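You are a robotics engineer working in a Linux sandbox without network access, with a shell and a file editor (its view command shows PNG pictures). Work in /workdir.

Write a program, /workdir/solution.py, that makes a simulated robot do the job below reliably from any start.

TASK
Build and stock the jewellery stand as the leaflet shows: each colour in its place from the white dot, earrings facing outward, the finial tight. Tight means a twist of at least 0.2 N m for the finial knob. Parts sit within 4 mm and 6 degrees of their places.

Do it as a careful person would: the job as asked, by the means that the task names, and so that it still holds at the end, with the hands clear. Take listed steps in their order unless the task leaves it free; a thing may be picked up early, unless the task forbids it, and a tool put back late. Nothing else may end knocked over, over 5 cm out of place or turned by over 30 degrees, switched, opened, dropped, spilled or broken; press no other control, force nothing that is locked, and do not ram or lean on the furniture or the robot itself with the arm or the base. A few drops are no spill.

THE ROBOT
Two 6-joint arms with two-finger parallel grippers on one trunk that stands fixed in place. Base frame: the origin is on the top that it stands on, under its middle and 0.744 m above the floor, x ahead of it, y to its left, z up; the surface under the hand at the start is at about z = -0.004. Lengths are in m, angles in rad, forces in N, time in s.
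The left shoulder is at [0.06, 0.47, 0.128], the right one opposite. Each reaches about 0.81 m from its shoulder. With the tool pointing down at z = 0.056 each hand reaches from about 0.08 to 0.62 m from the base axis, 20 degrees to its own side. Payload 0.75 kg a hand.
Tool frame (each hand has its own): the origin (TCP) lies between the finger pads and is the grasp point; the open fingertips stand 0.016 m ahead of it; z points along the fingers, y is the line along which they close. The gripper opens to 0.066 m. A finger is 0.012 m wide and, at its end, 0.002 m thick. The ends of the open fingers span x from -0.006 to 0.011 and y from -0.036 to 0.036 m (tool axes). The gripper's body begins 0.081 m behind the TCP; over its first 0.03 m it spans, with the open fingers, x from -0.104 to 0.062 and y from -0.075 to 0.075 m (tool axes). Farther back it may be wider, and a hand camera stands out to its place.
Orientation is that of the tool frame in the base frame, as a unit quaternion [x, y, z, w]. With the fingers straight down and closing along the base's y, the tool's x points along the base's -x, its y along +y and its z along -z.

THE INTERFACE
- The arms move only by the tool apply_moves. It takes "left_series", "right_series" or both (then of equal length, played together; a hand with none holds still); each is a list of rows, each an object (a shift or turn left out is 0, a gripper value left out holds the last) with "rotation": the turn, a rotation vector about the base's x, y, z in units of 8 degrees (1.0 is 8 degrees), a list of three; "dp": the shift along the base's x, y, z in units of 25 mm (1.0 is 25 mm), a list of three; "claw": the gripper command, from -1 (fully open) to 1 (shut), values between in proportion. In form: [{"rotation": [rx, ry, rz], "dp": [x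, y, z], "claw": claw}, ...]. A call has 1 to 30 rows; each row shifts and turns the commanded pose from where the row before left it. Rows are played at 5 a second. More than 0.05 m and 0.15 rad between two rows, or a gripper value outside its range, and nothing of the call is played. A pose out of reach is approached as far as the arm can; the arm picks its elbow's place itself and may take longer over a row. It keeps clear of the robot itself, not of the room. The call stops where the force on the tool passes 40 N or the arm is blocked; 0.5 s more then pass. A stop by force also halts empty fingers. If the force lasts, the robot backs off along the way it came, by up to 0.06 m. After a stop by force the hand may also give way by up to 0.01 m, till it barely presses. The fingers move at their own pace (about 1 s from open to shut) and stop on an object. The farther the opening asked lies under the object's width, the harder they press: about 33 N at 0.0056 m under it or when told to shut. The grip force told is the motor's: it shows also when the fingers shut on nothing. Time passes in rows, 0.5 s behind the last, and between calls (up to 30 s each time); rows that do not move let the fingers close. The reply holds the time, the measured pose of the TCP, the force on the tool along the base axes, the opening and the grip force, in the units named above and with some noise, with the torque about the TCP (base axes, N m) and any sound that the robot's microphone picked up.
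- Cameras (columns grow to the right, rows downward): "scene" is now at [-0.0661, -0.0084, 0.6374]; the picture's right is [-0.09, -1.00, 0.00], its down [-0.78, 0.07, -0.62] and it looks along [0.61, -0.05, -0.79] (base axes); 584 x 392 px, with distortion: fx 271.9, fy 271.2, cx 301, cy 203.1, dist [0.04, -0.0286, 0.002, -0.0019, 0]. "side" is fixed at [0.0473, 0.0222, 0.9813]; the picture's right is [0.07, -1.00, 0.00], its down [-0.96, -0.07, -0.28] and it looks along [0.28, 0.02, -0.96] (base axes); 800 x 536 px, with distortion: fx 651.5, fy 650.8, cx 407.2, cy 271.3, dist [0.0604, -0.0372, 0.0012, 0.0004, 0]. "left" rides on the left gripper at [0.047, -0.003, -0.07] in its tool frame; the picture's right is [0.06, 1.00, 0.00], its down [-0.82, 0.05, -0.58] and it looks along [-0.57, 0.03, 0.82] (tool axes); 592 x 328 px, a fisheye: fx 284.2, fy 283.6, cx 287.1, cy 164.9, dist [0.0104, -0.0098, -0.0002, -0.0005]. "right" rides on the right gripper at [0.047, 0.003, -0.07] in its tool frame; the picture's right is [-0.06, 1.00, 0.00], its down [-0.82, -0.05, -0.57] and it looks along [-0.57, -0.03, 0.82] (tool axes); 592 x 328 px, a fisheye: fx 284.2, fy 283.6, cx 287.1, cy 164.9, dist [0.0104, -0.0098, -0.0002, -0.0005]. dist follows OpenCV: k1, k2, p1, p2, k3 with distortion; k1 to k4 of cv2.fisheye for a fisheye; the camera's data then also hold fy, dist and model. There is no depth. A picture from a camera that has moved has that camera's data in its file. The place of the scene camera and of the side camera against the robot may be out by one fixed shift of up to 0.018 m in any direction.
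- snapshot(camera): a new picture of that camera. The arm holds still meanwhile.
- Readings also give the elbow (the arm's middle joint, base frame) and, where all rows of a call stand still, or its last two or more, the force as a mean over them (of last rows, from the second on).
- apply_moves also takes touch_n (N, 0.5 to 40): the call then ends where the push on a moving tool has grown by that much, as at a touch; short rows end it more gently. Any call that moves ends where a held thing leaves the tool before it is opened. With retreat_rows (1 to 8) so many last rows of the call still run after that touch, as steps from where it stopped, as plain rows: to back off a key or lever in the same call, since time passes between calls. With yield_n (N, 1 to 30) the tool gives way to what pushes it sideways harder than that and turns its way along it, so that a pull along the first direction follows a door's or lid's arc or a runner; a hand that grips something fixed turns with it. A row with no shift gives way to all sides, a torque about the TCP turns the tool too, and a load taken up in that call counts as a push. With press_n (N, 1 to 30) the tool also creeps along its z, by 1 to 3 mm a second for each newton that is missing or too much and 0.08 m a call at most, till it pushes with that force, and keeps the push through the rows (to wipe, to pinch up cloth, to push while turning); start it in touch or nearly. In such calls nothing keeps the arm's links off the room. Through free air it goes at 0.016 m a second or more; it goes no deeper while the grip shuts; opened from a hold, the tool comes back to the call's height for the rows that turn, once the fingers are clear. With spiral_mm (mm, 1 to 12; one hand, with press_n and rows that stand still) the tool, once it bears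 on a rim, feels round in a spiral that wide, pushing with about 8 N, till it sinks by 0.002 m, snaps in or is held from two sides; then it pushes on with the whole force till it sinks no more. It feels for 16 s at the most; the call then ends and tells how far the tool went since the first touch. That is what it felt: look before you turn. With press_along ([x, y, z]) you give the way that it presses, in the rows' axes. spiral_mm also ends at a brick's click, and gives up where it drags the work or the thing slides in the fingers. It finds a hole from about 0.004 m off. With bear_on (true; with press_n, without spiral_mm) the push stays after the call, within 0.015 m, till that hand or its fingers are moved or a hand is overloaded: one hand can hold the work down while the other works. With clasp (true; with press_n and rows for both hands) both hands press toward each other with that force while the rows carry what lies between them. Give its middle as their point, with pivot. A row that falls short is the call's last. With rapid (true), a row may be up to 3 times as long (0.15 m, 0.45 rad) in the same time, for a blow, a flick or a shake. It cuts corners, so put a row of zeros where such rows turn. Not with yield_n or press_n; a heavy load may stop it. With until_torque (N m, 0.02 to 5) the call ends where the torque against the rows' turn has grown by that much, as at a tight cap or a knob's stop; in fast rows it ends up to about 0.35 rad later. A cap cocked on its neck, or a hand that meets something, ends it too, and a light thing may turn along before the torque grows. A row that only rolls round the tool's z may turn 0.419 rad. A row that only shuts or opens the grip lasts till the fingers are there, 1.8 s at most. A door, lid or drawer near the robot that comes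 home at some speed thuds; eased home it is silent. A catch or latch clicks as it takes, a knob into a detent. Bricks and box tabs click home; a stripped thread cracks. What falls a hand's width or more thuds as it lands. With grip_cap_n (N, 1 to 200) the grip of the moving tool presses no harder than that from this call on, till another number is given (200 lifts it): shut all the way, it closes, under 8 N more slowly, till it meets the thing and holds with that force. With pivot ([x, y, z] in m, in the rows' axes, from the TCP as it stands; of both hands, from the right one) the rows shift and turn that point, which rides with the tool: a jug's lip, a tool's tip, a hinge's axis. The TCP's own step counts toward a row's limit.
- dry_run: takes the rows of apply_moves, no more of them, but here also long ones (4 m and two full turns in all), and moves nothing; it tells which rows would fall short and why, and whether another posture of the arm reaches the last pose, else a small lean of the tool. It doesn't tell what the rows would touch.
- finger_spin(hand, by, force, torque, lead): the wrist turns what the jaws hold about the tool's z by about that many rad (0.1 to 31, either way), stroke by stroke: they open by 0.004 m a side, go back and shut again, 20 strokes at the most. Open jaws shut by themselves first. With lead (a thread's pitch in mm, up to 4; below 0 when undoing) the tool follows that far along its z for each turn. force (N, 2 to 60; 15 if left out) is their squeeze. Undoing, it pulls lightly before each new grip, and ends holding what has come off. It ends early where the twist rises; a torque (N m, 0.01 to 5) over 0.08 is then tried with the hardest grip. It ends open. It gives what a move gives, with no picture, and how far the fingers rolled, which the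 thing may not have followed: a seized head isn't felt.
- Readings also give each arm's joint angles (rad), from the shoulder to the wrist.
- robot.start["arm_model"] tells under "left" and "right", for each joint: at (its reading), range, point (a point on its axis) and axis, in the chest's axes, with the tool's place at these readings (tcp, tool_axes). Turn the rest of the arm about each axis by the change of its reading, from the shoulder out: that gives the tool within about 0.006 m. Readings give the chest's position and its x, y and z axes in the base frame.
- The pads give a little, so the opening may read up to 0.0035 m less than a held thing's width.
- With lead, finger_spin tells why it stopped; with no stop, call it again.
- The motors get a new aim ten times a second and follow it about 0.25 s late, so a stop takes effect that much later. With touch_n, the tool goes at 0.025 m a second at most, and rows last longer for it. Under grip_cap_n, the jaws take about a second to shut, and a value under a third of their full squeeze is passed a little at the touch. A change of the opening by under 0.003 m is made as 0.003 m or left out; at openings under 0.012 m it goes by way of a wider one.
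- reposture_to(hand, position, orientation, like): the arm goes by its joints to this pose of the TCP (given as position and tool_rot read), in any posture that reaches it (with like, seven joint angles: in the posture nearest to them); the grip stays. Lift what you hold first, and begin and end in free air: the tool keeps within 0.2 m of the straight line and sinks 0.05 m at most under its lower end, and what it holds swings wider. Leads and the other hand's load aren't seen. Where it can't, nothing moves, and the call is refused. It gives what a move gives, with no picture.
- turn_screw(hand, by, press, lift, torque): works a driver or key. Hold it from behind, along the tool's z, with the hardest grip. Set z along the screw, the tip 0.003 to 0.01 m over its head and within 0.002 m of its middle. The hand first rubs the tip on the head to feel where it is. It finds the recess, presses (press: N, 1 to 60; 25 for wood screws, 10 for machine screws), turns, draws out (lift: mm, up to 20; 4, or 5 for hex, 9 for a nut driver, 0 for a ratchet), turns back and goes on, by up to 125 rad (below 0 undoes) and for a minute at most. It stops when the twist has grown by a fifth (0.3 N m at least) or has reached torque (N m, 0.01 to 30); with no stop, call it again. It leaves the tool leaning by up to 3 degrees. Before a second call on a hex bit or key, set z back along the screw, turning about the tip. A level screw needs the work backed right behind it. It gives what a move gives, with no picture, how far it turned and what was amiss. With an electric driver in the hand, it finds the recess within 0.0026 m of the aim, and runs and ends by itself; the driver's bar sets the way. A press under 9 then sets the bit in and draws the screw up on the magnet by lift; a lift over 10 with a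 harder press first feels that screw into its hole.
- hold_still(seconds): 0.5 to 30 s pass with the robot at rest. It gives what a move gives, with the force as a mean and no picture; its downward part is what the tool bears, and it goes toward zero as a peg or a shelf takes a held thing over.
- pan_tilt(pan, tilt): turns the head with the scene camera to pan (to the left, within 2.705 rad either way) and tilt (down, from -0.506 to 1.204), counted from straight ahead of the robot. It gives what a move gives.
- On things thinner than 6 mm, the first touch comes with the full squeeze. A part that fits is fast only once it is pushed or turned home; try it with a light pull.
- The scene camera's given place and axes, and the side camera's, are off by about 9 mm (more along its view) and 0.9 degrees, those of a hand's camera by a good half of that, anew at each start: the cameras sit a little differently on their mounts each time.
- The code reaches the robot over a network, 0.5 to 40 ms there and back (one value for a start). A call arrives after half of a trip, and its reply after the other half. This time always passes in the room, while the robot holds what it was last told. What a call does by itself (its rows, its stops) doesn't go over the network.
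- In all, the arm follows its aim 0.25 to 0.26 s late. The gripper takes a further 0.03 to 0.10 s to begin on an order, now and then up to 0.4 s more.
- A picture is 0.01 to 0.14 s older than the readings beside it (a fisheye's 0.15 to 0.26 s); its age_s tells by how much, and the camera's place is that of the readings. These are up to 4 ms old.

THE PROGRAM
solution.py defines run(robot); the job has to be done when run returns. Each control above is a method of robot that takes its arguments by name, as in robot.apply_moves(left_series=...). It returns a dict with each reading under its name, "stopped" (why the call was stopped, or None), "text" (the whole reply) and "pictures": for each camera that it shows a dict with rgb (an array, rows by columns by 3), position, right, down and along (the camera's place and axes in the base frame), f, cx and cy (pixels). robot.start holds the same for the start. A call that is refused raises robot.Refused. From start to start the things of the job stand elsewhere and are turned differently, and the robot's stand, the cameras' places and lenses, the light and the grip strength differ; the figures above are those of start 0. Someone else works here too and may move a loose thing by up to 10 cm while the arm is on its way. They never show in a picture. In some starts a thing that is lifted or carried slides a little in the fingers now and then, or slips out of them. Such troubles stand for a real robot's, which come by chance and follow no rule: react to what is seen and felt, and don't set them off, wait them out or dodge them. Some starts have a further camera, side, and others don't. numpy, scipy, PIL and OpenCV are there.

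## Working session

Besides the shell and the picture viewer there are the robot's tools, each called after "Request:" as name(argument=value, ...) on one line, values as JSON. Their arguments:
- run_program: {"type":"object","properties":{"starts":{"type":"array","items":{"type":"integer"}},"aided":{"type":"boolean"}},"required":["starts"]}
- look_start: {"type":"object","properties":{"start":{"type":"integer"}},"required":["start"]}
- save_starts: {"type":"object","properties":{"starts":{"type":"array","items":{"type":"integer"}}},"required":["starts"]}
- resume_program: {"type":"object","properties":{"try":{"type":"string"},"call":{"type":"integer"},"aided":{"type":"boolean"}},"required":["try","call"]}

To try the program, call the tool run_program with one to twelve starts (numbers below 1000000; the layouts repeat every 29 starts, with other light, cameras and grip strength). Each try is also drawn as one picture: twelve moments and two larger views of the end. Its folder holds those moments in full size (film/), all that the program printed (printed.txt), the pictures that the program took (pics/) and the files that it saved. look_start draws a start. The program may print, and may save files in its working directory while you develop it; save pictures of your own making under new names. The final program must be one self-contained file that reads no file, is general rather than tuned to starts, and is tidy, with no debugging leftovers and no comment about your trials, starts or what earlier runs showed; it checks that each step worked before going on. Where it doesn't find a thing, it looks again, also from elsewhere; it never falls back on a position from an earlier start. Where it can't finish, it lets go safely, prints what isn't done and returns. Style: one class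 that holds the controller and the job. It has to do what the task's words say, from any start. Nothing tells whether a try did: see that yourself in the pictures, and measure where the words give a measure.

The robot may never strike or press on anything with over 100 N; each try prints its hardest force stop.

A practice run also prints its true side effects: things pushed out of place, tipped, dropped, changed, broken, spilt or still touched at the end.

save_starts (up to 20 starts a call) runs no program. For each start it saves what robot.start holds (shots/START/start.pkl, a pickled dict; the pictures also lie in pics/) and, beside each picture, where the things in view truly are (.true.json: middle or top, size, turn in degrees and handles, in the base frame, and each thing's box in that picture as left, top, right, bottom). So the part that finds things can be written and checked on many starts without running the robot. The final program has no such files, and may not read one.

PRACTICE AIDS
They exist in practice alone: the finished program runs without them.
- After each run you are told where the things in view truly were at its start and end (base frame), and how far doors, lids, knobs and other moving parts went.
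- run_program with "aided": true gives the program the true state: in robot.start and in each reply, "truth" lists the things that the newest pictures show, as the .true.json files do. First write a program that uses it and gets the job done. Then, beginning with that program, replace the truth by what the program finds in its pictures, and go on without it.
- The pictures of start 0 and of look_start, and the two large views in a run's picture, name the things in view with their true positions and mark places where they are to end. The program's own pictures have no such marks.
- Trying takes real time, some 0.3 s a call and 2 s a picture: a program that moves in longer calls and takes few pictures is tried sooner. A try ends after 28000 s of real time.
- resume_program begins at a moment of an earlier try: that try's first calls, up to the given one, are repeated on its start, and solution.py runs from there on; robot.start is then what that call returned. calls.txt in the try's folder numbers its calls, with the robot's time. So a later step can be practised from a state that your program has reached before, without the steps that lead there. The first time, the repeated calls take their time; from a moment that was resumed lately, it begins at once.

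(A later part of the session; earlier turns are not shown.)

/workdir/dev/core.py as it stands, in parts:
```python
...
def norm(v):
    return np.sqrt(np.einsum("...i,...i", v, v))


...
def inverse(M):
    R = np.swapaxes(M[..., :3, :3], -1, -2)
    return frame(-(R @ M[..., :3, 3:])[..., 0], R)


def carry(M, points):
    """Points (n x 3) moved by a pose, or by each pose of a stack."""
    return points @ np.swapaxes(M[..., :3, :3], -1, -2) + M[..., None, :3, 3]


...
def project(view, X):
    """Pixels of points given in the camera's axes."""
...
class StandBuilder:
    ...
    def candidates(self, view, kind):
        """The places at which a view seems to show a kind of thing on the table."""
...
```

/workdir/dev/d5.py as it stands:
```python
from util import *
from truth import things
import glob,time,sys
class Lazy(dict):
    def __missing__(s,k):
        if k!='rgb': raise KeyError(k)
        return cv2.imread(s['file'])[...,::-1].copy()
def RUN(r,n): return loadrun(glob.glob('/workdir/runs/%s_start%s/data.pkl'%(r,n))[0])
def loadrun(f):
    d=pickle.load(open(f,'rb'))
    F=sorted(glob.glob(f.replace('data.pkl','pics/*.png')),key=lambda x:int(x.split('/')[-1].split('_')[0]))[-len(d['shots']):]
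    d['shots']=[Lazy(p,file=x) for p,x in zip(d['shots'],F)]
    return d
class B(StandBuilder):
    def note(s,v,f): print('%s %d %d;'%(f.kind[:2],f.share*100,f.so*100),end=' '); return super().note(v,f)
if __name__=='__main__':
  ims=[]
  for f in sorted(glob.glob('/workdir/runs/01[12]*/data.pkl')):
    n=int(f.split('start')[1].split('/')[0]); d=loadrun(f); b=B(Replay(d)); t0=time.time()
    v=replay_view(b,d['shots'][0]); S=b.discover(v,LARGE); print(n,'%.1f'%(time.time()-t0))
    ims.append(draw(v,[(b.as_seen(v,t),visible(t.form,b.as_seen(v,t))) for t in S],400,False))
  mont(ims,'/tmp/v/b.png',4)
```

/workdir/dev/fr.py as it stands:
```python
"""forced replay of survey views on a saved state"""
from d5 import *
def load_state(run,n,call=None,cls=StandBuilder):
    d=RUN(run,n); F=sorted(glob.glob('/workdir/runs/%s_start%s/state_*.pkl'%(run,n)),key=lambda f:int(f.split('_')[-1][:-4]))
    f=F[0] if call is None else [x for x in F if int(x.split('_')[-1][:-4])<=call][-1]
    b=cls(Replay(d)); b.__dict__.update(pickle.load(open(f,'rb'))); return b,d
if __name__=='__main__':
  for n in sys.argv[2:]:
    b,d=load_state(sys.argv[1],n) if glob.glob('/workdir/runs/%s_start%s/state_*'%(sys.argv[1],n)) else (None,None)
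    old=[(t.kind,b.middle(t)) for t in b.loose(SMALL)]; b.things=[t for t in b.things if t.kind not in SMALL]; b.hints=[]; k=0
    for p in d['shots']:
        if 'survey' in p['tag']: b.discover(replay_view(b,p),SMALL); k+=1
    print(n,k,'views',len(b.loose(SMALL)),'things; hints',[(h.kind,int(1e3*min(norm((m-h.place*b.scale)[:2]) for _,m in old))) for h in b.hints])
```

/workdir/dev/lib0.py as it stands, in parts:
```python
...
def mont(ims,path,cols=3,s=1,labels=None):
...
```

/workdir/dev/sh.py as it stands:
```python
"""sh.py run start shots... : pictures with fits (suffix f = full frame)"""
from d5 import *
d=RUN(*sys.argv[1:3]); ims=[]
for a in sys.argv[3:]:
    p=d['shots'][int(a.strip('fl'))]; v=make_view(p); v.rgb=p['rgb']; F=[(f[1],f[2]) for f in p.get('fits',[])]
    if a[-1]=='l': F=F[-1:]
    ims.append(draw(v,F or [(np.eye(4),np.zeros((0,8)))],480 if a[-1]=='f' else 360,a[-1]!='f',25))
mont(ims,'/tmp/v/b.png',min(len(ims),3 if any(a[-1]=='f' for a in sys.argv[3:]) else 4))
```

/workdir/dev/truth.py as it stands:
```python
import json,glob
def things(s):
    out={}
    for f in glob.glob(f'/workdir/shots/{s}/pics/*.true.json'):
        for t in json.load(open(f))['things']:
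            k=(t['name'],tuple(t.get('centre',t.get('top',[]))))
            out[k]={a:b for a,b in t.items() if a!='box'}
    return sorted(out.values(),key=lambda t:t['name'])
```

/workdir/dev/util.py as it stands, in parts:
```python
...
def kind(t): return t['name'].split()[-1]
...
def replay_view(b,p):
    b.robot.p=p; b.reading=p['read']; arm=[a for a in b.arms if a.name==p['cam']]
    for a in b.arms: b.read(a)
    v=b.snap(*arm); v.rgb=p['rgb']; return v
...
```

View /workdir/runs/023_start34/film.png

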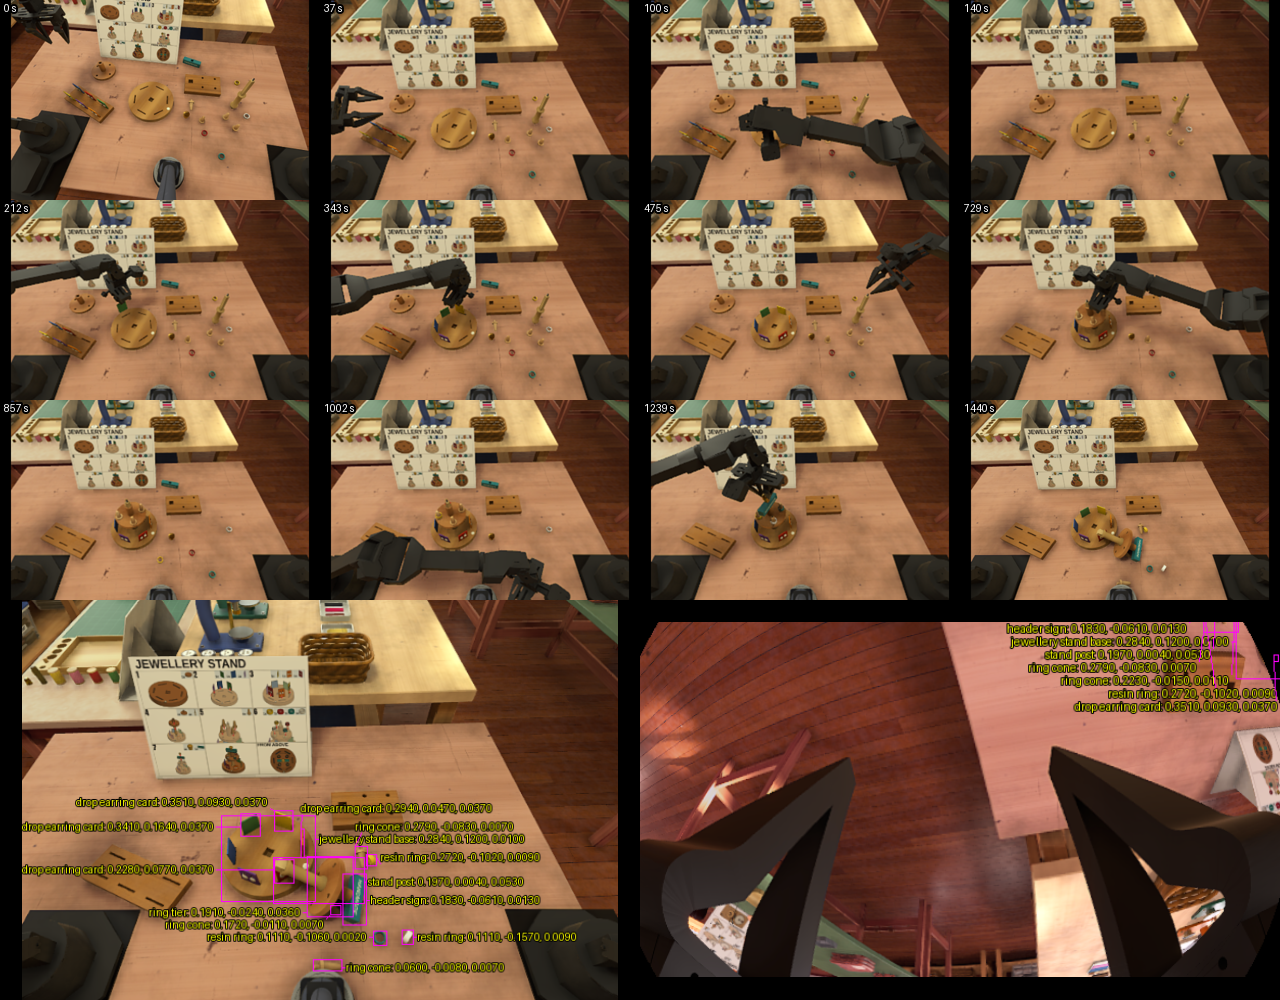

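```bash
cd /workdir/runs; awk '/^664 /{f=1} f{print; n++} n>48{exit}' 023_start34/log.txt | cut -c1-130; for s in 37 56; do echo == $s; awk '/STATE sign/{f=1} f&&/sink|let_go|INSERT|above/{print} /STATE tighten/{exit}' 023_start$s/log.txt | cut -c1-130; done
```

```text
664 t1206 INSERT 0.004200000000000001
665 t1206   see finial 0.66/0.66 len255 sur0.6  [ 0.3 -0.1 -0.1 -0.   0.1 -0. ] #173
665 t1206   see base 0.51/0.52 len208 sur1.3  [ 0.1  0.5 -0.3  0.1 -0.   0.2] #173
665 t1206   see tier 0.67/0.67 len254 sur0.9  [-0.1 -0.1 -0.3  0.   0.  -0. ] #173
665 t1206   see sign 0.70/0.74 len320 sur0.9  [-0.3  0.1  0.1  0.2 -0.   0. ] #173
665 t1206   see post 0.61/0.30 len38 sur0.3  [ 0. -0.  0. -0.  0. -0.] #173
666 t1208   feel  [-0.3  0.  -4.1] F [ 4. -7.  2.] o25.9 rel [-0.4  0.2 26.1] tilt 0.3
667 t1210   feel  [ 0.2  0.5 -2.4] F [ 4. -7.  2.] o25.9 rel [ 0.1  0.5 11.8] tilt 0.3
668 t1210   see base 0.59/0.62 len201 sur0.8  [-0.1  0.2 -0.2  0.   0.   0. ] #174
668 t1210   see tier 0.68/0.70 len257 sur0.6  [ 0.   0.1 -0.  -0.  -0.   0. ] #174
668 t1210   see sign 0.79/0.79 len320 sur1.2  [-0.2  0.   0.3 -0.   0.1 -0. ] #174
668 t1210   see post 0.00/0.00 len0 sur0.0 BAD [0. 0. 0. 0. 0. 0.] #174
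669 t1211   settle  [-0.1  0.6 -1.9] F [ 4. -7.  2.] o25.9 rel [-0.1  0.7  6.3] tilt 0.1
670 t1213   sink  [0.1 0.1 2. ] F [ 3. -5.  1.] o25.9 rel [-0.   0.8  4.3] tilt 0.1
671 t1214   sink  [-0.   0.5  4. ] F [ 4. -6.  7.] o25.9 rel [0.1 0.8 4.3] tilt 0.7
672 t1216   sink  [-0.3  0.5  4.6] F [ 1. -2.  7.] o25.9 rel [-0.2  0.8  4.4] tilt 0.7
673 t1218   feel  [-0.6  0.4 -2.6] F [-4.  6. -7.] o25.9 rel [-0.9  1.4  7.6] tilt 0.5
674 t1219   settle  [-0.9  0.5 -0.6] F [-3.  5. -6.] o25.9 rel [-0.9  0.5  7.6] tilt 0.1
675 t1220   settle  [-0.7  0.4 -1. ] F [-4.  6. -6.] o25.9 rel [-0.7  0.4  7.2] tilt 0.1
676 t1222   settle  [-0.5  0.3 -0.8] F [-4.  6. -7.] o25.9 rel [-0.6  0.4  7.4] tilt 0.2
677 t1223   sink  [ 0.2 -0.3  0.8] F [ 3. -6.  3.] o25.9 rel [-0.3  0.   4.2] tilt 0.2
678 t1224   sink  [0.3 0.1 3.9] F [ 4. -5.  6.] o25.9 rel [-0.1  0.2  4.2] tilt 0.5
679 t1226   sink  [0.6 0.1 4.7] F [ 1. -2. 10.] o25.9 rel [0.3 0.1 4.4] tilt 0.6
680 t1228   feel  [-0.2 -0.2 -0.4] F [-4.  6. -7.] o25.9 rel [ 0.1 -0.1  9.8] tilt 0.6
681 t1229   settle  [-0.  -0.2 -0.1] F [-3.  6. -7.] o25.9 rel [-0.4  0.1  8.1] tilt 0.2
682 t1230   sink  [ 0.4 -0.2  2.1] F [ 3. -5.  0.] o25.9 rel [-0.  -0.1  6.2] tilt 0.2
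683 t1232   sink  [-0.  -0.2  2. ] F [ 3. -6.  4.] o25.9 rel [-0.4 -0.1  4.2] tilt 0.4
684 t1234   sink  [ 1.4 -0.7  4. ] F [ 2. -4. 14.] o25.9 rel [ 1.2 -0.9  4.2] tilt 0.8
685 t1235   sink  [ 1.2 -0.8  4.5] F [ 3. -4. 16.] o25.9 rel [ 1.2 -0.9  4.2] tilt 0.9
686 t1237   feel  [-0.8  0.1 -1.2] F [-4.  6. -7.] o25.9 rel [ 0.3 -0.9  9. ] tilt 0.9
687 t1238   settle  [0.  0.  0.1] F [-3.  5. -6.] o25.9 rel [ 0.2 -0.9  8.3] tilt 0.3
688 t1239   sink  [-0.1 -0.3  0.1] F [ 3. -5.  0.] o25.9 rel [ 0.1 -1.2  4.4] tilt 0.4
689 t1241   sink  [ 0.1 -0.4  3.8] F [ 3. -5.  6.] o25.9 rel [ 0.4 -1.3  4.2] tilt 0.4
690 t1242   sink  [-0.2  0.8  4.3] F [ 3. -5.  6.] o25.9 rel [ 0.2 -0.3  4. ] tilt 0.8
691 t1244   feel  [-0.1  0.4 -0.9] F [-4.  6. -7.] o25.9 rel [0.1 0.  9.3] tilt 0.8
692 t1245   settle  [-0.2 -0.3  0.7] F [-3.  4. -5.] o25.9 rel [0.4 0.2 8.9] tilt 0.5
693 t1247   sink  [-0.1 -0.2  1.1] F [ 3. -5.  0.] o25.9 rel [0.3 0.  6. ] tilt 0.4
694 t1248   sink  [ 0.1 -0.   2. ] F [ 4. -7.  3.] o25.9 rel [0.5 0.2 4. ] tilt 0.4
695 t1250   sink  [-0.2  0.3  4. ] F [ 3. -7.  6.] o25.9 rel [0.2 0.5 4. ] tilt 0.6
696 t1252   sink  [0.  0.2 4.6] F [ 1. -2. 11.] o25.9 rel [0.6 0.3 4.2] tilt 0.8
697 t1253   feel  [-0.3  0.3 -1.1] F [-4.  6. -6.] o25.9 rel [0.3 0.6 9.1] tilt 0.7
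698 t1255   feel  [ 0.3  0.9 -0.6] F [-3.  7. -7.] o25.9 rel [ 0.3  1.  29.6] tilt 0.2
699 t1256   feel  [ 1.2 -1.  -4. ] F [ 4. -7.  1.] o25.9 rel [10.1 20.9 26.2] tilt 0.5
700 t1256   see finial 0.64/0.65 len255 sur1.8  [-0.3  0.1  0.3  0.1  0.3  0. ] #175
700 t1256   see base 0.32/0.32 len222 sur0.3 BAD [0. 0. 0. 0. 0. 0.] #175
700 t1256   see tier 0.16/0.32 len267 sur0.3 BAD [0. 0. 0. 0. 0. 0.] #175
700 t1256   see sign 0.13/0.30 len407 sur0.3 BAD [0. 0. 0. 0. 0. 0.] #175
700 t1256   see post 0.40/0.43 len34 sur0.6 BAD [0. 0. 0. 0. 0. 0.] #175
701 t1258   above  [-0.5  0.8 -0.1] F [-4.  5. -7.] o25.9 rel [ 9.3 21.8 30.3] tilt 0.8
== 37
574 t997   above  [-0.5  0.  -0.9] F [-0. -0. -4.] o20.8 
575 t1001 INSERT 0.026000000000000002
582 t1009   sink  [-0.3  0.7 -0.9] F [ 1. -3.  2.] o20.8 rel [-0.5  0.9 25. ] tilt 0.3
583 t1011   sink  [ 0.9  0.1 -1.2] F [ 0. -0.  2.] o20.8 rel [ 0.8  0.3 19.9] tilt 0.1
584 t1013   sink  [-0.5  0.3 -1.1] F [ 0. -1.  2.] o20.8 rel [0.3 0.5 9.7] tilt 0.4
585 t1014   sink  [-0.2  0.7 -1.3] F [ 0. -2.  2.] o20.8 rel [-0.   1.3  4.4] tilt 0.4
586 t1016   sink  [ 0.1 -0.   1.2] F [ 0. -3. 12.] o20.8 rel [0.4 0.4 1.7] tilt 0.6
587 t1017   sink  [ 0.1 -0.1  2.6] F [ 1. -3. 14.] o20.8 rel [0.4 0.3 1.6] tilt 0.8
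588 t1018   sink  [ 0.1 -0.1  2.6] F [ 0. -2. 12.] o20.8 rel [0.4 0.3 1.6] tilt 0.8
589 t1020   sink  [ 0.1 -0.1  2.6] F [ 0. -2. 11.] o20.8 rel [0.4 0.3 1.6] tilt 0.8
590 t1021   let_go  [0.1 0.1 0.1] F [ 1. -5.  4.] o20.8 rel [0.5 0.4 1.7] tilt 0.8
592 t1025   above  [ 0.4  1.2 -0.8] F [ 0. -0. -3.] o34.8 
605 t1043   above  [-0.4  2.2 -5.9] F [-0.  0. -4.] o25.9 
607 t1052 INSERT 0.004200000000000001
614 t1060   sink  [ 0.2 -0.7  1.7] F [ 2. -3.  9.] o25.9 rel [ 0.4 -1.2  4.8] tilt 0.6
615 t1062   sink  [ 0.1 -1.4  4.1] F [ 2. -2. 14.] o25.9 rel [ 0.4 -2.2  5. ] tilt 1.1
616 t1064   sink  [-0.4 -0.9  4.5] F [ 2. -1. 14.] o25.9 rel [-0.1 -1.7  5.1] tilt 1.1
621 t1070   sink  [ 0.1 -0.8  0.6] F [ 2. -3.  6.] o25.9 rel [-0.1 -0.8  4.8] tilt 0.2
622 t1072   sink  [ 0.2 -2.4  4.2] F [ 1. -2. 12.] o25.9 rel [-0.1 -2.7  5.1] tilt 0.9
623 t1074   sink  [ 0.1 -2.2  4.4] F [ 1.  0. 11.] o25.9 rel [-0.2 -2.5  5. ] tilt 0.8
629 t1082   sink  [ 0.7 -0.8  0.9] F [ 1. -1.  2.] o25.9 rel [ 0.6 -0.1  4.9] tilt 0.1
630 t1084   sink  [ 0.4 -2.4  3.8] F [ 2. -3. 10.] o25.9 rel [ 0.3 -2.   4.8] tilt 0.6
631 t1085   sink  [ 0.1 -1.7  4.4] F [ 2. -2. 14.] o25.9 rel [-0.  -1.3  4.7] tilt 0.6
635 t1091   sink  [ 0.4 -0.5  0.3] F [ 1. -3.  5.] o25.9 rel [-0.1 -1.7  5.1] tilt 0.4
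636 t1092   sink  [ 0.7 -1.9  3.9] F [ 2. -2. 13.] o25.9 rel [ 0.1 -3.3  5. ] tilt 0.9
637 t1094   sink  [ 0.5 -1.5  4.4] F [ 1. -1. 11.] o25.9 rel [-0.  -3.   4.9] tilt 1.0
641 t1100   sink  [ 0.5 -0.5  0.9] F [ 1. -2.  1.] o25.9 rel [1.3 0.9 4.9] tilt 0.2
642 t1101   sink  [ 0.6 -0.7  0.4] F [ 1. -2.  3.] o25.9 rel [1.5 0.7 1.3] tilt 0.2
643 t1102   sink  [ 0.5 -2.1  2.4] F [ 2. -2.  9.] o25.9 rel [ 1.3 -0.9  1.5] tilt 0.4
644 t1104   sink  [ 0.  -1.9  2.5] F [ 1. -1.  7.] o25.9 rel [ 0.9 -0.8  1.5] tilt 0.5
645 t1105   let_go  [ 0.  -0.2  0.1] F [ 0. -1. -0.] o25.9 rel [ 0.9 -1.   1.6] tilt 0.6
647 t1109   above  [ 1.1 -1.2  1.6] F [ 1.  0. -3.] o40.0 
== 56
828 t1427   above  [-0.5  0.1 -3.8] F [ 0.  0. -3.] o20.8 
830 t1435 INSERT 0.026000000000000002
837 t1443   sink  [0.1 0.5 1.3] F [ 3. -4.  2.] o20.8 rel [ 0.2  0.9 25.9] tilt 0.4
838 t1444   sink  [-0.2  0.5 -1. ] F [ 3. -4.  2.] o20.8 rel [-0.1  0.9 20.9] tilt 0.5
839 t1446   sink  [-0.5  0.7 -2.5] F [ 3. -4.  2.] o20.8 rel [-0.7  1.7  9.4] tilt 0.7
840 t1448   sink  [-0.2  0.7 -2.9] F [ 3. -4.  3.] o20.8 rel [-0.9  2.4  2.5] tilt 0.7
841 t1449   sink  [ 0.  -1.1  3. ] F [ 3. -5. 14.] o20.8 rel [-0.5  0.3  2. ] tilt 0.2
842 t1451   sink  [-0.3 -0.3  2.6] F [ 4. -6. 14.] o20.8 rel [-0.8  1.1  1.6] tilt 0.2
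843 t1452   sink  [-0.2 -0.2  2.6] F [-1.  0.  6.] o20.8 rel [-0.7  1.2  1.7] tilt 0.1
844 t1454   let_go  [-0.1 -0.1  0.1] F [ 2. -3.  4.] o20.8 rel [-0.7  1.1  1.8] tilt 0.1
846 t1458   above  [ 0.2 -0.1  0.3] F [-4.  5. -3.] o34.8 
861 t1482   above  [ 1.2 -0.  -0.4] F [ 0.  0. -5.] o25.7 
862 t1488 INSERT 0.004200000000000001
872 t1500   sink  [ 0.4  0.1 -4. ] F [ 5. 11.  1.] o25.7 rel [ 0.1 -0.4  2.5] tilt 0.4
873 t1502   sink  [0.5 0.2 3.4] F [4. 9. 2.] o25.7 rel [0.5 0.  2.4] tilt 0.3
874 t1503   sink  [0.7 0.4 3.4] F [2. 4. 6.] o25.7 rel [0.6 0.4 2.5] tilt 0.6
875 t1505   let_go  [-0.  -0.3  1.1] F [-3. -5. -5.] o25.7 rel [0.5 0.  3.5] tilt 0.5
877 t1508   above  [-0.8 -1.2 11.8] F [-4. -9. -4.] o39.7 
```

```bash
cd /workdir/dev; python - <<'E'
from d5 import *
for n,k in((34,174),(37,-1),(56,-1)):
    d=RUN('023',n); T={}
    for p in d['shots'][:k]:
        for t in p['truth']: T[kind(t)]=t
    s=T['base']['size'][0]/.196; z0=T['base']['foot_top_z'][0]
    print(n,'scale %.4f est %.4f'%(s,d['scale']),[(a,((np.array(t['foot_top_z'])-z0)/d['scale']*1e3).round(1).tolist()) for a,t in T.items()])
E
for s in 34 37 56 49; do echo; grep -h "let_go.*rel\|PICK" ../runs/023_start$s/log.txt | awk '/PICK/{k=$4} /let_go/{match($0,/rel \[[^]]*\]/); split(substr($0,RSTART+5,RLENGTH-6),a," "); printf "%s %s; ",k,a[3]}'; done
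```

```text
34 scale 1.0000 est 0.9979 [('base', [0.0, 26.1]), ('post', [6.0, 206.4]), ('tier', [108.2, 170.4]), ('sign', [170.4, 196.4]), ('cone', [110.2, 160.3]), ('ring', [126.3, 136.3]), ('card', [10.0, 70.1])]
37 scale 1.0000 est 0.9994 [('base', [0.0, 27.0]), ('post', [6.0, 207.1]), ('tier', [109.1, 171.1]), ('sign', [171.1, 197.1]), ('cone', [111.1, 161.1]), ('ring', [127.1, 137.1]), ('card', [10.0, 70.0])]
56 scale 0.9949 est 0.9952 [('base', [0.0, 26.1]), ('post', [6.0, 207.0]), ('tier', [108.5, 170.8]), ('sign', [170.8, 196.9]), ('cone', [110.5, 160.8]), ('ring', [126.6, 136.7]), ('card', [10.0, 69.3])]

card 0.3; card 0.; card 1.; card 0.8; card -0.3; card -0.3; post 1.8; tier 0.2; cone 0.7; cone 1.1; cone 0.8; cone 1.; ring 0.6; ring -0.1; ring 0.8; ring 0.6; ring 1.2; sign -0.; sign 2.3; 
card 0.8; card 0.8; card 0.3; card 1.; card 0.6; card 0.5; post -0.3; tier 0.5; cone 0.8; cone 1.; cone 1.; cone -0.1; ring 0.2; ring 0.5; ring 0.9; ring 1.3; ring 0.9; sign 1.7; finial 1.6; 
card 0.3; card 1.; card 1.; card 2.1; card 0.9; card -0.; post 0.6; tier 1.1; cone 1.2; cone 0.3; cone 1.9; cone 0.4; ring 0.6; ring 1.1; ring -0.; ring 0.1; ring 0.7; sign 1.8; finial 3.5; 
card 1.2; card 1.; card 0.3; card 1.3; card 0.8; card -0.1; post 1.9; tier 1.7; cone 1.1; 
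```

```bash
cd /workdir/runs; grep -h -B9 "TROUBLE post" 023_start49/log.txt | cut -c1-120; awk '/STATE cone/{f++} f>1&&!/settle/{print; n++} n>50{exit}' 023_start49/log.txt | cut -c1-120
```

```text
478 t878   let_go  [ 0.2  0.  -0.1] F [ 0. -1.  0.] o2.5 rel [ 0.3  0.3 -0.1] tilt 0.3
479 t879   fingers 15.5 0.1
480 t882   above  [-0.1  0.3 -1.9] F [ 0. -0. -4.] o15.5 
481 t882   see card 0.68 len194 sur2.8  [-0.5  0.9 -0.1 -1.9  0.3 -0.4] #101
481 t882 STATE post
484 t890   see post 0.71/0.72 len480 sur0.6  [ 0.1 -0.1 -0.5  0.   0.1 -0.1] #102
484 t890 PICK post None right tilt 20
486 t895   see post 0.33/0.34 len330 sur0.5 BAD [0. 0. 0. 0. 0. 0.] #103
487 t897   above  [ 0.4  0.3 -0.5] F [-1.  0. -3.] o24.5 
487 t897 TROUBLE post it is not where it was seen
674 t1334 STATE cone
752 t1578 PICK cone None left tilt 10
756 t1593   see cone 0.39/0.39 len235 sur0.6  [-0.7  0.3  0.6  0.   0.   0. ] #184
759 t1596   see cone 0.37/0.37 len281 sur0.2 BAD [0. 0. 0. 0. 0. 0.] #185
760 t1599   above  [-0.6  1.3 -6.8] F [-0.  0. -3.] o27.0 
760 t1599 TROUBLE cone it is not where it was seen
760 t1599 STATE cone
764 t1611 PICK cone None left tilt 10
768 t1625   see cone 0.39/0.39 len242 sur0.3  [ 0.1 -0.1 -0.1 -0.   0.   0. ] #187
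771 t1628   see cone 0.36/0.36 len285 sur0.5 BAD [0. 0. 0. 0. 0. 0.] #188
772 t1631   above  [-0.5  1.3 -7.5] F [-0.  1. -3.] o27.0 
772 t1631 TROUBLE cone it is not where it was seen
772 t1631 STATE cone
776 t1643 PICK cone None left tilt 10
780 t1657   see cone 0.42/0.42 len244 sur0.2  [-0. -0. -0. -0.  0.  0.] #190
783 t1661   see cone 0.31/0.33 len288 sur0.7 BAD [0. 0. 0. 0. 0. 0.] #191
784 t1663   above  [-0.5  1.7 -6.7] F [-0.  1. -3.] o27.0 
784 t1663 TROUBLE cone it is not where it was seen
784 t1663 STATE cone
788 t1675 PICK cone None left tilt 10
792 t1689   see cone 0.39/0.38 len245 sur0.3  [ 0.2 -0.   0.4 -0.   0.   0. ] #193
794 t1692   see cone 0.37/0.38 len282 sur0.8 BAD [0. 0. 0. 0. 0. 0.] #194
795 t1694   above  [ 0.1  0.5 -3.2] F [-1.  2. -3.] o27.0 
795 t1694 TROUBLE cone it is not where it was seen
795 t1694 STATE cone
799 t1706 PICK cone None left tilt 10
803 t1720   see cone 0.38/0.38 len250 sur0.3 BAD [0. 0. 0. 0. 0. 0.] #196
804 t1722   above  [-0.1  0.3  2.7] F [-1.  4.  0.] o27.0 
804 t1722 TROUBLE cone it is not where it was seen
804 t1722 STATE cone
808 t1734 PICK cone None left tilt 10
812 t1748   see cone 0.37/0.37 len237 sur0.2 BAD [0. 0. 0. 0. 0. 0.] #198
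813 t1749   above  [-0.4  0.6 -0.3] F [ 1. -2.  2.] o27.0 
813 t1749 TROUBLE cone it is not where it was seen
813 t1749 STATE cone
817 t1762 PICK cone None left tilt 10
821 t1776   see cone 0.42/0.42 len237 sur0.4  [-0.2  0.2  0.1  0.   0.  -0. ] #200
824 t1779   see cone 0.38/0.39 len291 sur0.3  [-0.  -0.1  0.1 -0.   0.   0. ] #201
827 t1783   see cone 0.48 len352 sur0.6  [ 0.1 -0.1  0.3  0.   0.   0. ] #202
828 t1784   fingers 17.6 33.1
829 t1785   fingers 31.0 0.1
830 t1788   above  [-0.2  1.6 -9. ] F [-0.  0. -3.] o31.0 
830 t1788 TROUBLE cone the fingers missed it
```

```bash
cd /workdir/dev; grep -h -B8 "TROUBLE" ../runs/023_start56/log.txt ../runs/023_start34/log.txt | grep -v settle | cut -c1-120 | head -36; python sh.py 023 49 102 103 184 185 202 103f 184f 202f; cp /tmp/v/b.png /tmp/v/a.png
```

```text
465 t805   let_go  [0.  0.1 0.2] F [ 0. -0. -0.] o13.8 rel [0.8 1.2 1.2] tilt 0.2
466 t806   fingers 27.8 0.1
467 t809   above  [-0.2 -0.1 -8.8] F [ 0.  1. -3.] o27.8 
468 t809   see cone 0.82 len207 sur2.2  [ 0.2  0.5  1.2 -0.2  0.1  0.2] #101
468 t809 STATE cone
471 t821 PICK cone None left tilt 30
473 t828   see cone 0.07/0.12 len219 sur0.3 BAD [0. 0. 0. 0. 0. 0.] #103
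474 t829   above  [-0.9  0.4 -1.6] F [ 2. -2.  2.] o27.8 
474 t829 TROUBLE cone it is not where it was seen
474 t829 STATE cone
481 t848 FORGET cone None [0.52 0.   0.02]
481 t848 TROUBLE cone it cannot be found
--
495 t869   see cone 0.70 len491 sur2.8  [-0.1  0.4  0.2  0.1  0.1 -0.1] #110
496 t870   fingers 23.2 33.1
497 t872   fingers 36.2 0.1
498 t875   above  [-1.3 -1.5 -9.3] F [ 0.  0. -3.] o36.2 
498 t875 TROUBLE cone the fingers missed it
--
518 t947   let_go  [ 0.8 -0.3  0.1] F [ 2. -3.  3.] o22.4 rel [ 1.9 -2.7  0.8] tilt 1.8
519 t948   fingers 36.5 0.0
520 t951   above  [ 0.  -0.6 -2.6] F [-0.  0. -3.] o36.5 
521 t951   see ring 0.52 len311 sur3.0  [-1.8 -2.1  0.2  0.3 -0.7 -0.4] #135
521 t951 STATE teal ring
523 t956 PICK ring teal right tilt 20
527 t970   see ring 0.03/0.07 len464 sur0.5 BAD [0. 0. 0. 0. 0. 0.] #137
528 t972   above  [-0.5 -0.6 -0.5] F [-0. -0. -3.] o35.8 
528 t972 TROUBLE teal ring it is not where it was seen
528 t972 STATE teal ring
534 t984 FORGET ring teal [ 0.09 -0.19  0.  ]
534 t984 TROUBLE teal ring it cannot be found
--
698 t1255   feel  [ 0.3  0.9 -0.6] F [-3.  7. -7.] o25.9 rel [ 0.3  1.  29.6] tilt 0.2
699 t1256   feel  [ 1.2 -1.  -4. ] F [ 4. -7.  1.] o25.9 rel [10.1 20.9 26.2] tilt 0.5
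700 t1256   see finial 0.64/0.65 len255 sur1.8  [-0.3  0.1  0.3  0.1  0.3  0. ] #175
700 t1256   see base 0.32/0.32 len222 sur0.3 BAD [0. 0. 0. 0. 0. 0.] #175
```

View /tmp/v/a.png

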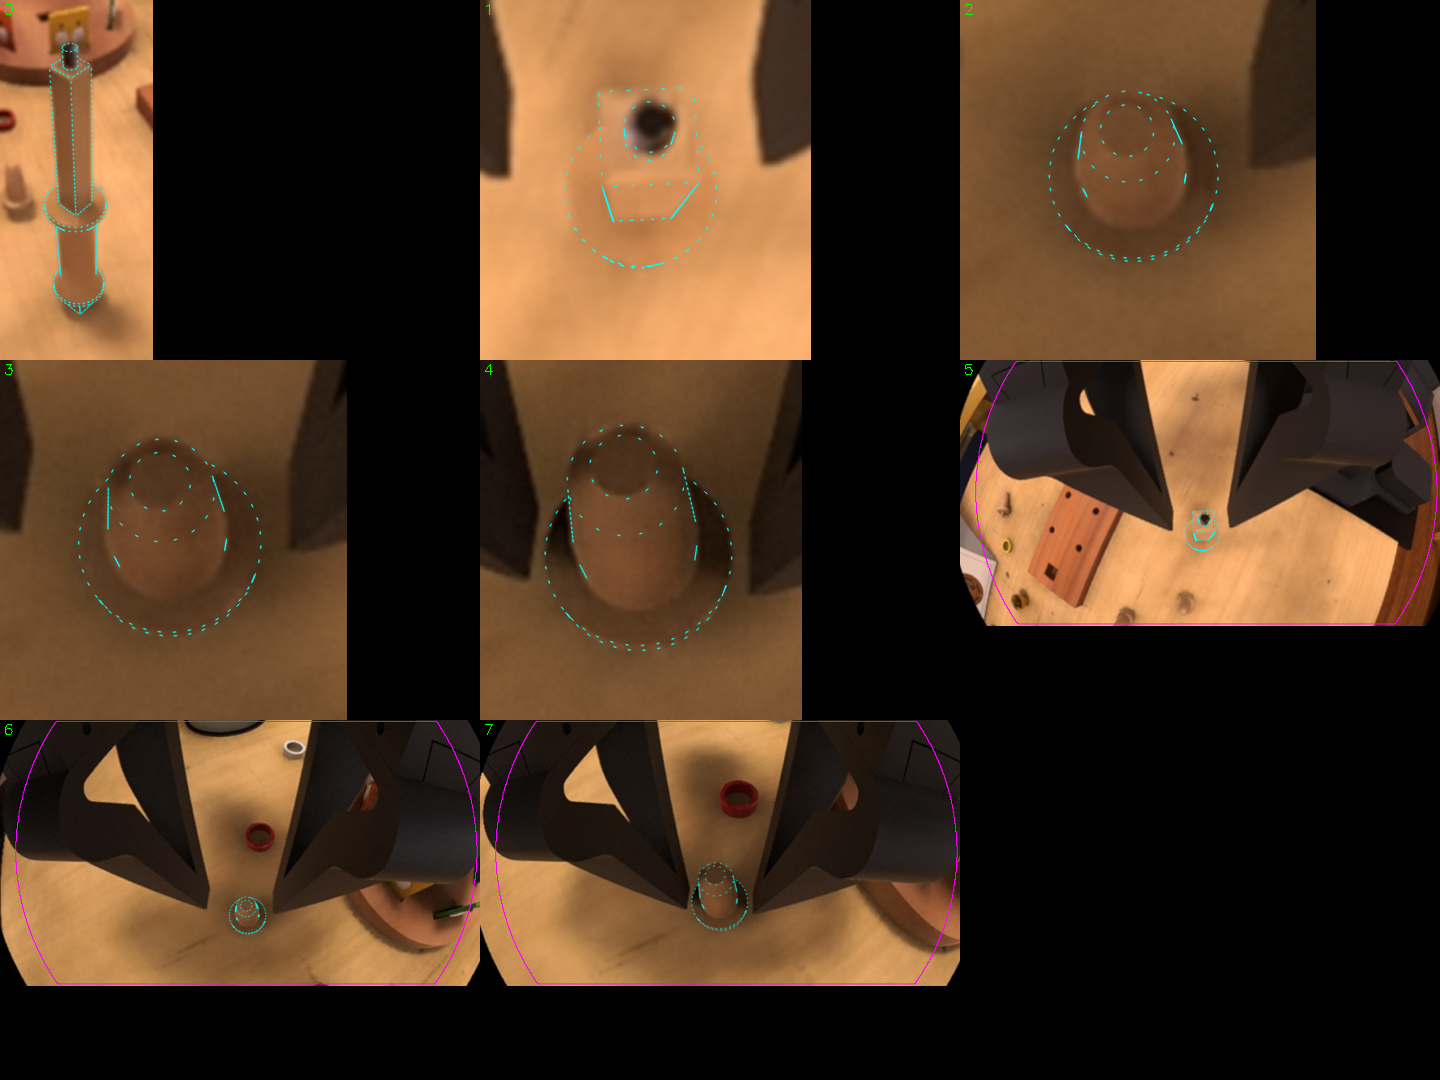

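```bash
cd /workdir/dev; grep -h -B5 "fingers 17.6" ../runs/023_start49/log.txt | cut -c1-120; grep -h -B11 "fingers 23.2" ../runs/023_start56/log.txt | cut -c1-120; for s in 34 37 56 49; do awk '/PICK cone/{printf "%s ",$NF; f=1} f&&/fingers/{printf "%s; ",$4; f=0}' ../runs/023_start$s/log.txt; echo; done; grep -h -A1 "INSERT" ../runs/023*/log.txt | grep "see cone"; python sh.py 023 56 110 109;  python - <<'E'
from d5 import *
print(RUN('023',49)['scale'])
E
```

```text
823 t1779   settle  [-0.3  0.6 -0.4] F [-2. 10. -1.] o27.0 
824 t1779   see cone 0.38/0.39 len291 sur0.3  [-0.  -0.1  0.1 -0.   0.   0. ] #201
825 t1782   settle  [-0.6  0.8  0.5] F [ 0. -2.  2.] o27.0 
826 t1783   settle  [ 0.5  0.2 -1.4] F [ 3. -9.  0.] o27.0 
827 t1783   see cone 0.48 len352 sur0.6  [ 0.1 -0.1  0.3  0.   0.   0. ] #202
828 t1784   fingers 17.6 33.1
485 t857   see cone 0.72/0.73 len223 sur0.5  [ 0.  -0.3  0.1 -0.2 -0.1 -0. ] #108
486 t859   settle  [0.1 0.3 1.9] F [1. 1. 2.] o27.8 
487 t859   see cone 0.79/0.79 len323 sur1.0  [-0.3 -0.2  0.1 -0.3  0.1 -0.1] #109
488 t861   settle  [0.7 1.7 2.7] F [1. 1. 2.] o27.8 
489 t863   settle  [-0.   1.8  1.2] F [ 2.  2. -1.] o27.8 
490 t864   settle  [0.  1.4 0.7] F [ 4.  5. -1.] o27.8 
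491 t865   settle  [-1.1  0.2 -2.6] F [ 5.  6. -1.] o27.8 
492 t867   settle  [1.4 1.1 1.3] F [ 1.  2. -1.] o27.8 
493 t868   settle  [-0.4 -1.7 -3.2] F [ 3.  4. -1.] o27.8 
494 t869   settle  [0.4 0.5 0.3] F [-1. -1. -2.] o27.8 
495 t869   see cone 0.70 len491 sur2.8  [-0.1  0.4  0.2  0.1  0.1 -0.1] #110
496 t870   fingers 23.2 33.1
70 13.8; -20 13.8; -20 13.8; 10 13.8; 
30 14.0; -20 13.8; 20 13.8; 10 14.0; 
-70 13.8; 30 60 23.2; 60 13.8; 30 13.8; -0 13.8; 
20 13.0; 10 10 10 10 10 10 10 17.6; 
333 t626   see cone 0.69/0.70 len184 sur0.7  [-0.4 -0.1  0.1 -0.2  0.3  0. ] #91
364 t680   see cone 0.78/0.78 len252 sur0.9  [-0.5 -0.1  0.2  0.   0.7  0. ] #98
390 t724   see cone 0.81/0.82 len262 sur0.4  [ 0.2 -0.1  0.1 -0.2 -0.4 -0. ] #105
424 t787   see cone 0.53/0.56 len200 sur0.9  [-0.2  0.4 -0.1  0.3  0.4  0. ] #112
330 t586   see cone 0.70/0.76 len151 sur1.6  [-0.1 -0.2  0.3 -0.3 -0.6 -0. ] #92
356 t630   see cone 0.71/0.71 len273 sur1.2  [ 0.4  0.   0.2 -0.3 -0.6  0. ] #99
381 t674   see cone 0.83/0.83 len215 sur1.1  [-0.  -0.1  0.1 -0.3  0.5  0. ] #106
413 t734   see cone 0.62/0.64 len161 sur1.1  [-0.2  0.2  0.1 -0.5 -0.1  0. ] #113
659 t1313   see cone 0.78/0.78 len153 sur0.8  [0.2 0.2 0.1 0.1 0.3 0. ] #152
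454 t790   see cone 0.68/0.71 len506 sur0.8  [-0.5  0.2  0.2 -0.   0.3 -0. ] #99
519 t911   see cone 0.76/0.76 len229 sur0.7  [-0.4 -0.   0.1  0.2  0.4 -0. ] #115
594 t1033   see cone 0.81/0.83 len158 sur1.7  [ 0.4 -0.6  0.1 -1.9 -0.5 -0. ] #124
641 t1115   see cone 0.68/0.67 len254 sur1.1  [-0.   0.7 -0.   1.  -0.1 -0. ] #131
0.9514544216918718
```

View /tmp/v/b.png

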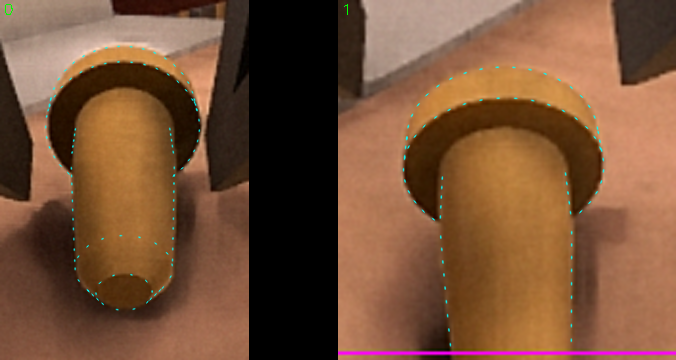

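```bash
cd /workdir/dev; for s in 37 56; do echo == $s; awk '/STATE tighten/{f=1} f&&/stroke/{printf "%s ",$NF} f&&/see finial/{printf "| %s z%s\n",$5,$10}' ../runs/023_start$s/log.txt | tail -7;  awk '/STATE tighten/{f=1} f&&/see finial/{n++} END{print n}' ../runs/023_start$s/log.txt; tail -14 ../runs/023_start$s/log.txt | cut -c1-110; echo; done; python - <<'E'
from d5 import *
d=RUN('023',49); print([(k,c,M[:3,3].round(3).tolist(),round(e,1)) for k,c,M,e in d['things'] if k in SMALL])
E
```

```text
== 37
0.06 0.08 0.07 0.08 0.05 0.06 0.04 0.03 0.02 0.02 | 0.70/0.70 z-0.
0.06 0.04 0.03 0.05 0.03 0.02 0.03 0.04 0.05 0.00 | 0.71/0.71 z-0.6
0.10 0.02 0.01 0.04 0.01 0.06 0.04 0.06 0.05 0.05 | 0.70/0.71 z0.2
0.06 0.00 0.03 0.00 0.04 0.07 0.03 0.04 0.04 0.02 | 0.71/0.71 z-0.6
0.04 0.03 0.08 0.02 0.06 0.05 0.08 0.06 0.02 0.06 | 0.74/0.74 z-0.2
0.05 0.04 0.05 0.02 0.05 0.03 0.04 0.02 0.07 0.00 | 0.70/0.71 z0.2
0.01 0.04 0.06 0.25 0.30 0.27 0.30 0.25 | 0.75 z-0.8
17
908 t1545   settle  [ 0.3 -0.2  0.2] F [ 1. -2.  1.] o40.0 
909 t1546   fingers 25.9 26.6
910 t1548   stroke  [ 0.2 -0.6  1.9] F [ 1. -2. 13.] o25.9 M 0.01
911 t1550   stroke  [-0.5 -0.2  1.9] F [ 0. -1.  6.] o25.9 M 0.04
912 t1552   stroke  [-0.2 -0.4  2. ] F [0. 0. 7.] o25.9 M 0.06
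913 t1553   stroke  [ 0.1 -0.6  1.9] F [0. 1. 6.] o25.9 M 0.25
914 t1555   stroke  [ 0.2 -0.9  5.6] F [ 1. -2. 12.] o25.7 M 0.30
915 t1556   stroke  [ 0.1 -0.9  5.7] F [ 1. -2. 16.] o25.9 M 0.27
916 t1558   stroke  [ 0.1 -1.5  5. ] F [ 1. -2. 17.] o25.9 M 0.30
917 t1559   stroke  [-0.  -1.   5.1] F [ 1. -2. 16.] o25.9 M 0.25
918 t1561   let_go  [0.  0.3 0.1] F [0. 1. 2.] o25.9 
919 t1562   fingers 40.0 0.2
920 t1564   above  [-0.  -2.2 -0.4] F [-1.  4. -3.] o40.0 
922 t1567   see finial 0.75 len211 sur2.1  [-0.5  0.2 -0.8 -0.1  0.1  0.2] #181

== 56
0.07 0.00 0.08 0.06 0.04 0.01 0.01 0.00 0.02 0.07 | 0.71/0.71 z-0.3
0.03 0.08 0.07 0.06 0.03 0.06 0.04 0.05 0.07 0.06 | 0.69/0.69 z-0.7
0.00 0.00 0.04 0.03 0.06 0.06 0.03 0.03 0.05 0.00 | 0.71/0.71 z-0.1
0.02 0.06 0.04 0.04 0.07 0.05 0.02 0.02 0.03 0.04 | 0.71/0.71 z-0.3
0.07 0.05 0.04 0.06 0.07 0.00 0.04 0.04 0.03 0.02 | 0.70/0.70 z-0.6
0.02 0.02 0.07 0.02 0.05 0.04 0.06 0.03 0.05 -0.01 | 0.70/0.70 z-0.2
0.03 0.03 0.04 0.04 0.10 0.20 0.25 0.33 0.39 0.41 0.30 | 0.68 z-0.3
17
1141 t1962   stroke  [ 0.1 -0.6  1.8] F [ 2. -3.  9.] o25.9 M 0.03
1142 t1963   stroke  [-0.3  0.4  2.4] F [ 2. -2.  6.] o25.9 M 0.04
1143 t1965   stroke  [-0.6  0.1  1.8] F [-4.  4. -0.] o25.9 M 0.04
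1144 t1967   stroke  [ 0.4 -0.   1.7] F [ 1. -2. 13.] o25.9 M 0.10
1145 t1969   stroke  [0.3 0.3 2.1] F [ 5. -5.  6.] o25.9 M 0.20
1146 t1970   stroke  [0.9 0.1 5.5] F [ 2. -3. 16.] o25.7 M 0.25
1147 t1972   stroke  [ 1.2 -0.3  5.4] F [ 2. -2. 15.] o25.7 M 0.33
1148 t1973   stroke  [ 1.2 -0.4  5.7] F [ 2. -3. 15.] o25.7 M 0.39
1149 t1975   stroke  [0.4 0.5 5.5] F [ 1. -2. 15.] o25.7 M 0.41
1150 t1976   stroke  [0.2 0.8 5.4] F [ 2. -2. 13.] o25.7 M 0.30
1151 t1978   let_go  [0.2 0.2 0.1] F [-0. -0.  5.] o25.7 
1152 t1979   fingers 39.7 0.1
1153 t1981   above  [-0.  -0.4  0.2] F [-4.  5. -4.] o39.7 
1155 t1984   see finial 0.68 len211 sur1.3  [-0.2  0.3 -0.3 -0.   0.1  0.1] #199

[('finial', None, [0.401, -0.003, -0.003], np.float64(20.6)), ('cone', None, [0.24, -0.09, -0.003], np.float64(19.9)), ('ring', 'red', [0.189, -0.054, -0.003], np.float64(11.0)), ('ring', 'white', [0.113, 0.028, -0.003], np.float64(15.2)), ('cone', None, [0.295, 0.051, 0.103], np.float64(14.1)), ('ring', 'teal', [0.095, 0.12, -0.003], np.float64(14.4)), ('ring', 'yellow', [0.476, -0.062, -0.003], np.float64(13.3)), ('cone', None, [0.379, -0.264, -0.003], np.float64(12.5))]
```

```bash
cd /workdir/dev; cat > e5.py <<'E'
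"""why a small thing was missed (forced replay): run start x y"""
from fr import *
run,n=sys.argv[1:3]; P=np.array(list(map(float,sys.argv[3:5]))); ims=[]
b,d=load_state(run,n); b.hints=[]
for k,p in enumerate(d['shots']):
    if 'survey' not in p['tag'] or len(ims)>=15: continue
    v=replay_view(b,p); X=np.array([*P,.01]); e=b.eye(v)
    c=project(v,carry(inverse(e),[X]))[0].astype(int)
    if norm(e[:3,3]-X)<.35 and 0<=c[0]<592 and 0<=c[1]<328 and v.free[c[1],c[0]]:
        C=[f for kd in SMALL for f in b.candidates(v,kd) if norm(carry(f.pose,[UP*f.form.height/2])[0,:2]*b.scale-P)<.03]
        print(len(ims),'#%d d %.2f'%(k,norm(e[:3,3]-X)),c,[(f.kind,round(float(f.share),2),round(float(f.evidence),1),bool(f.faint)) for f in C][:3])
        im=np.pad(p['rgb'],((60,60),(60,60),(0,0))); ims.append(cv2.resize(im[c[1]:c[1]+120,c[0]:c[0]+120][::-1,::-1].copy(),None,fx=2,fy=2))
mont(ims,'/tmp/v/b.png',5)
E
python e5.py 023 49 0.52 -0.115
```

```text
0 #25 d 0.17 [189  21] []
1 #27 d 0.20 [286 102] [('cone', 0.44, 4.1, True)]
2 #35 d 0.27 [217 166] []
3 #118 d 0.32 [ 43 132] []
4 #146 d 0.35 [387 201] []
5 #165 d 0.20 [366  91] []
```

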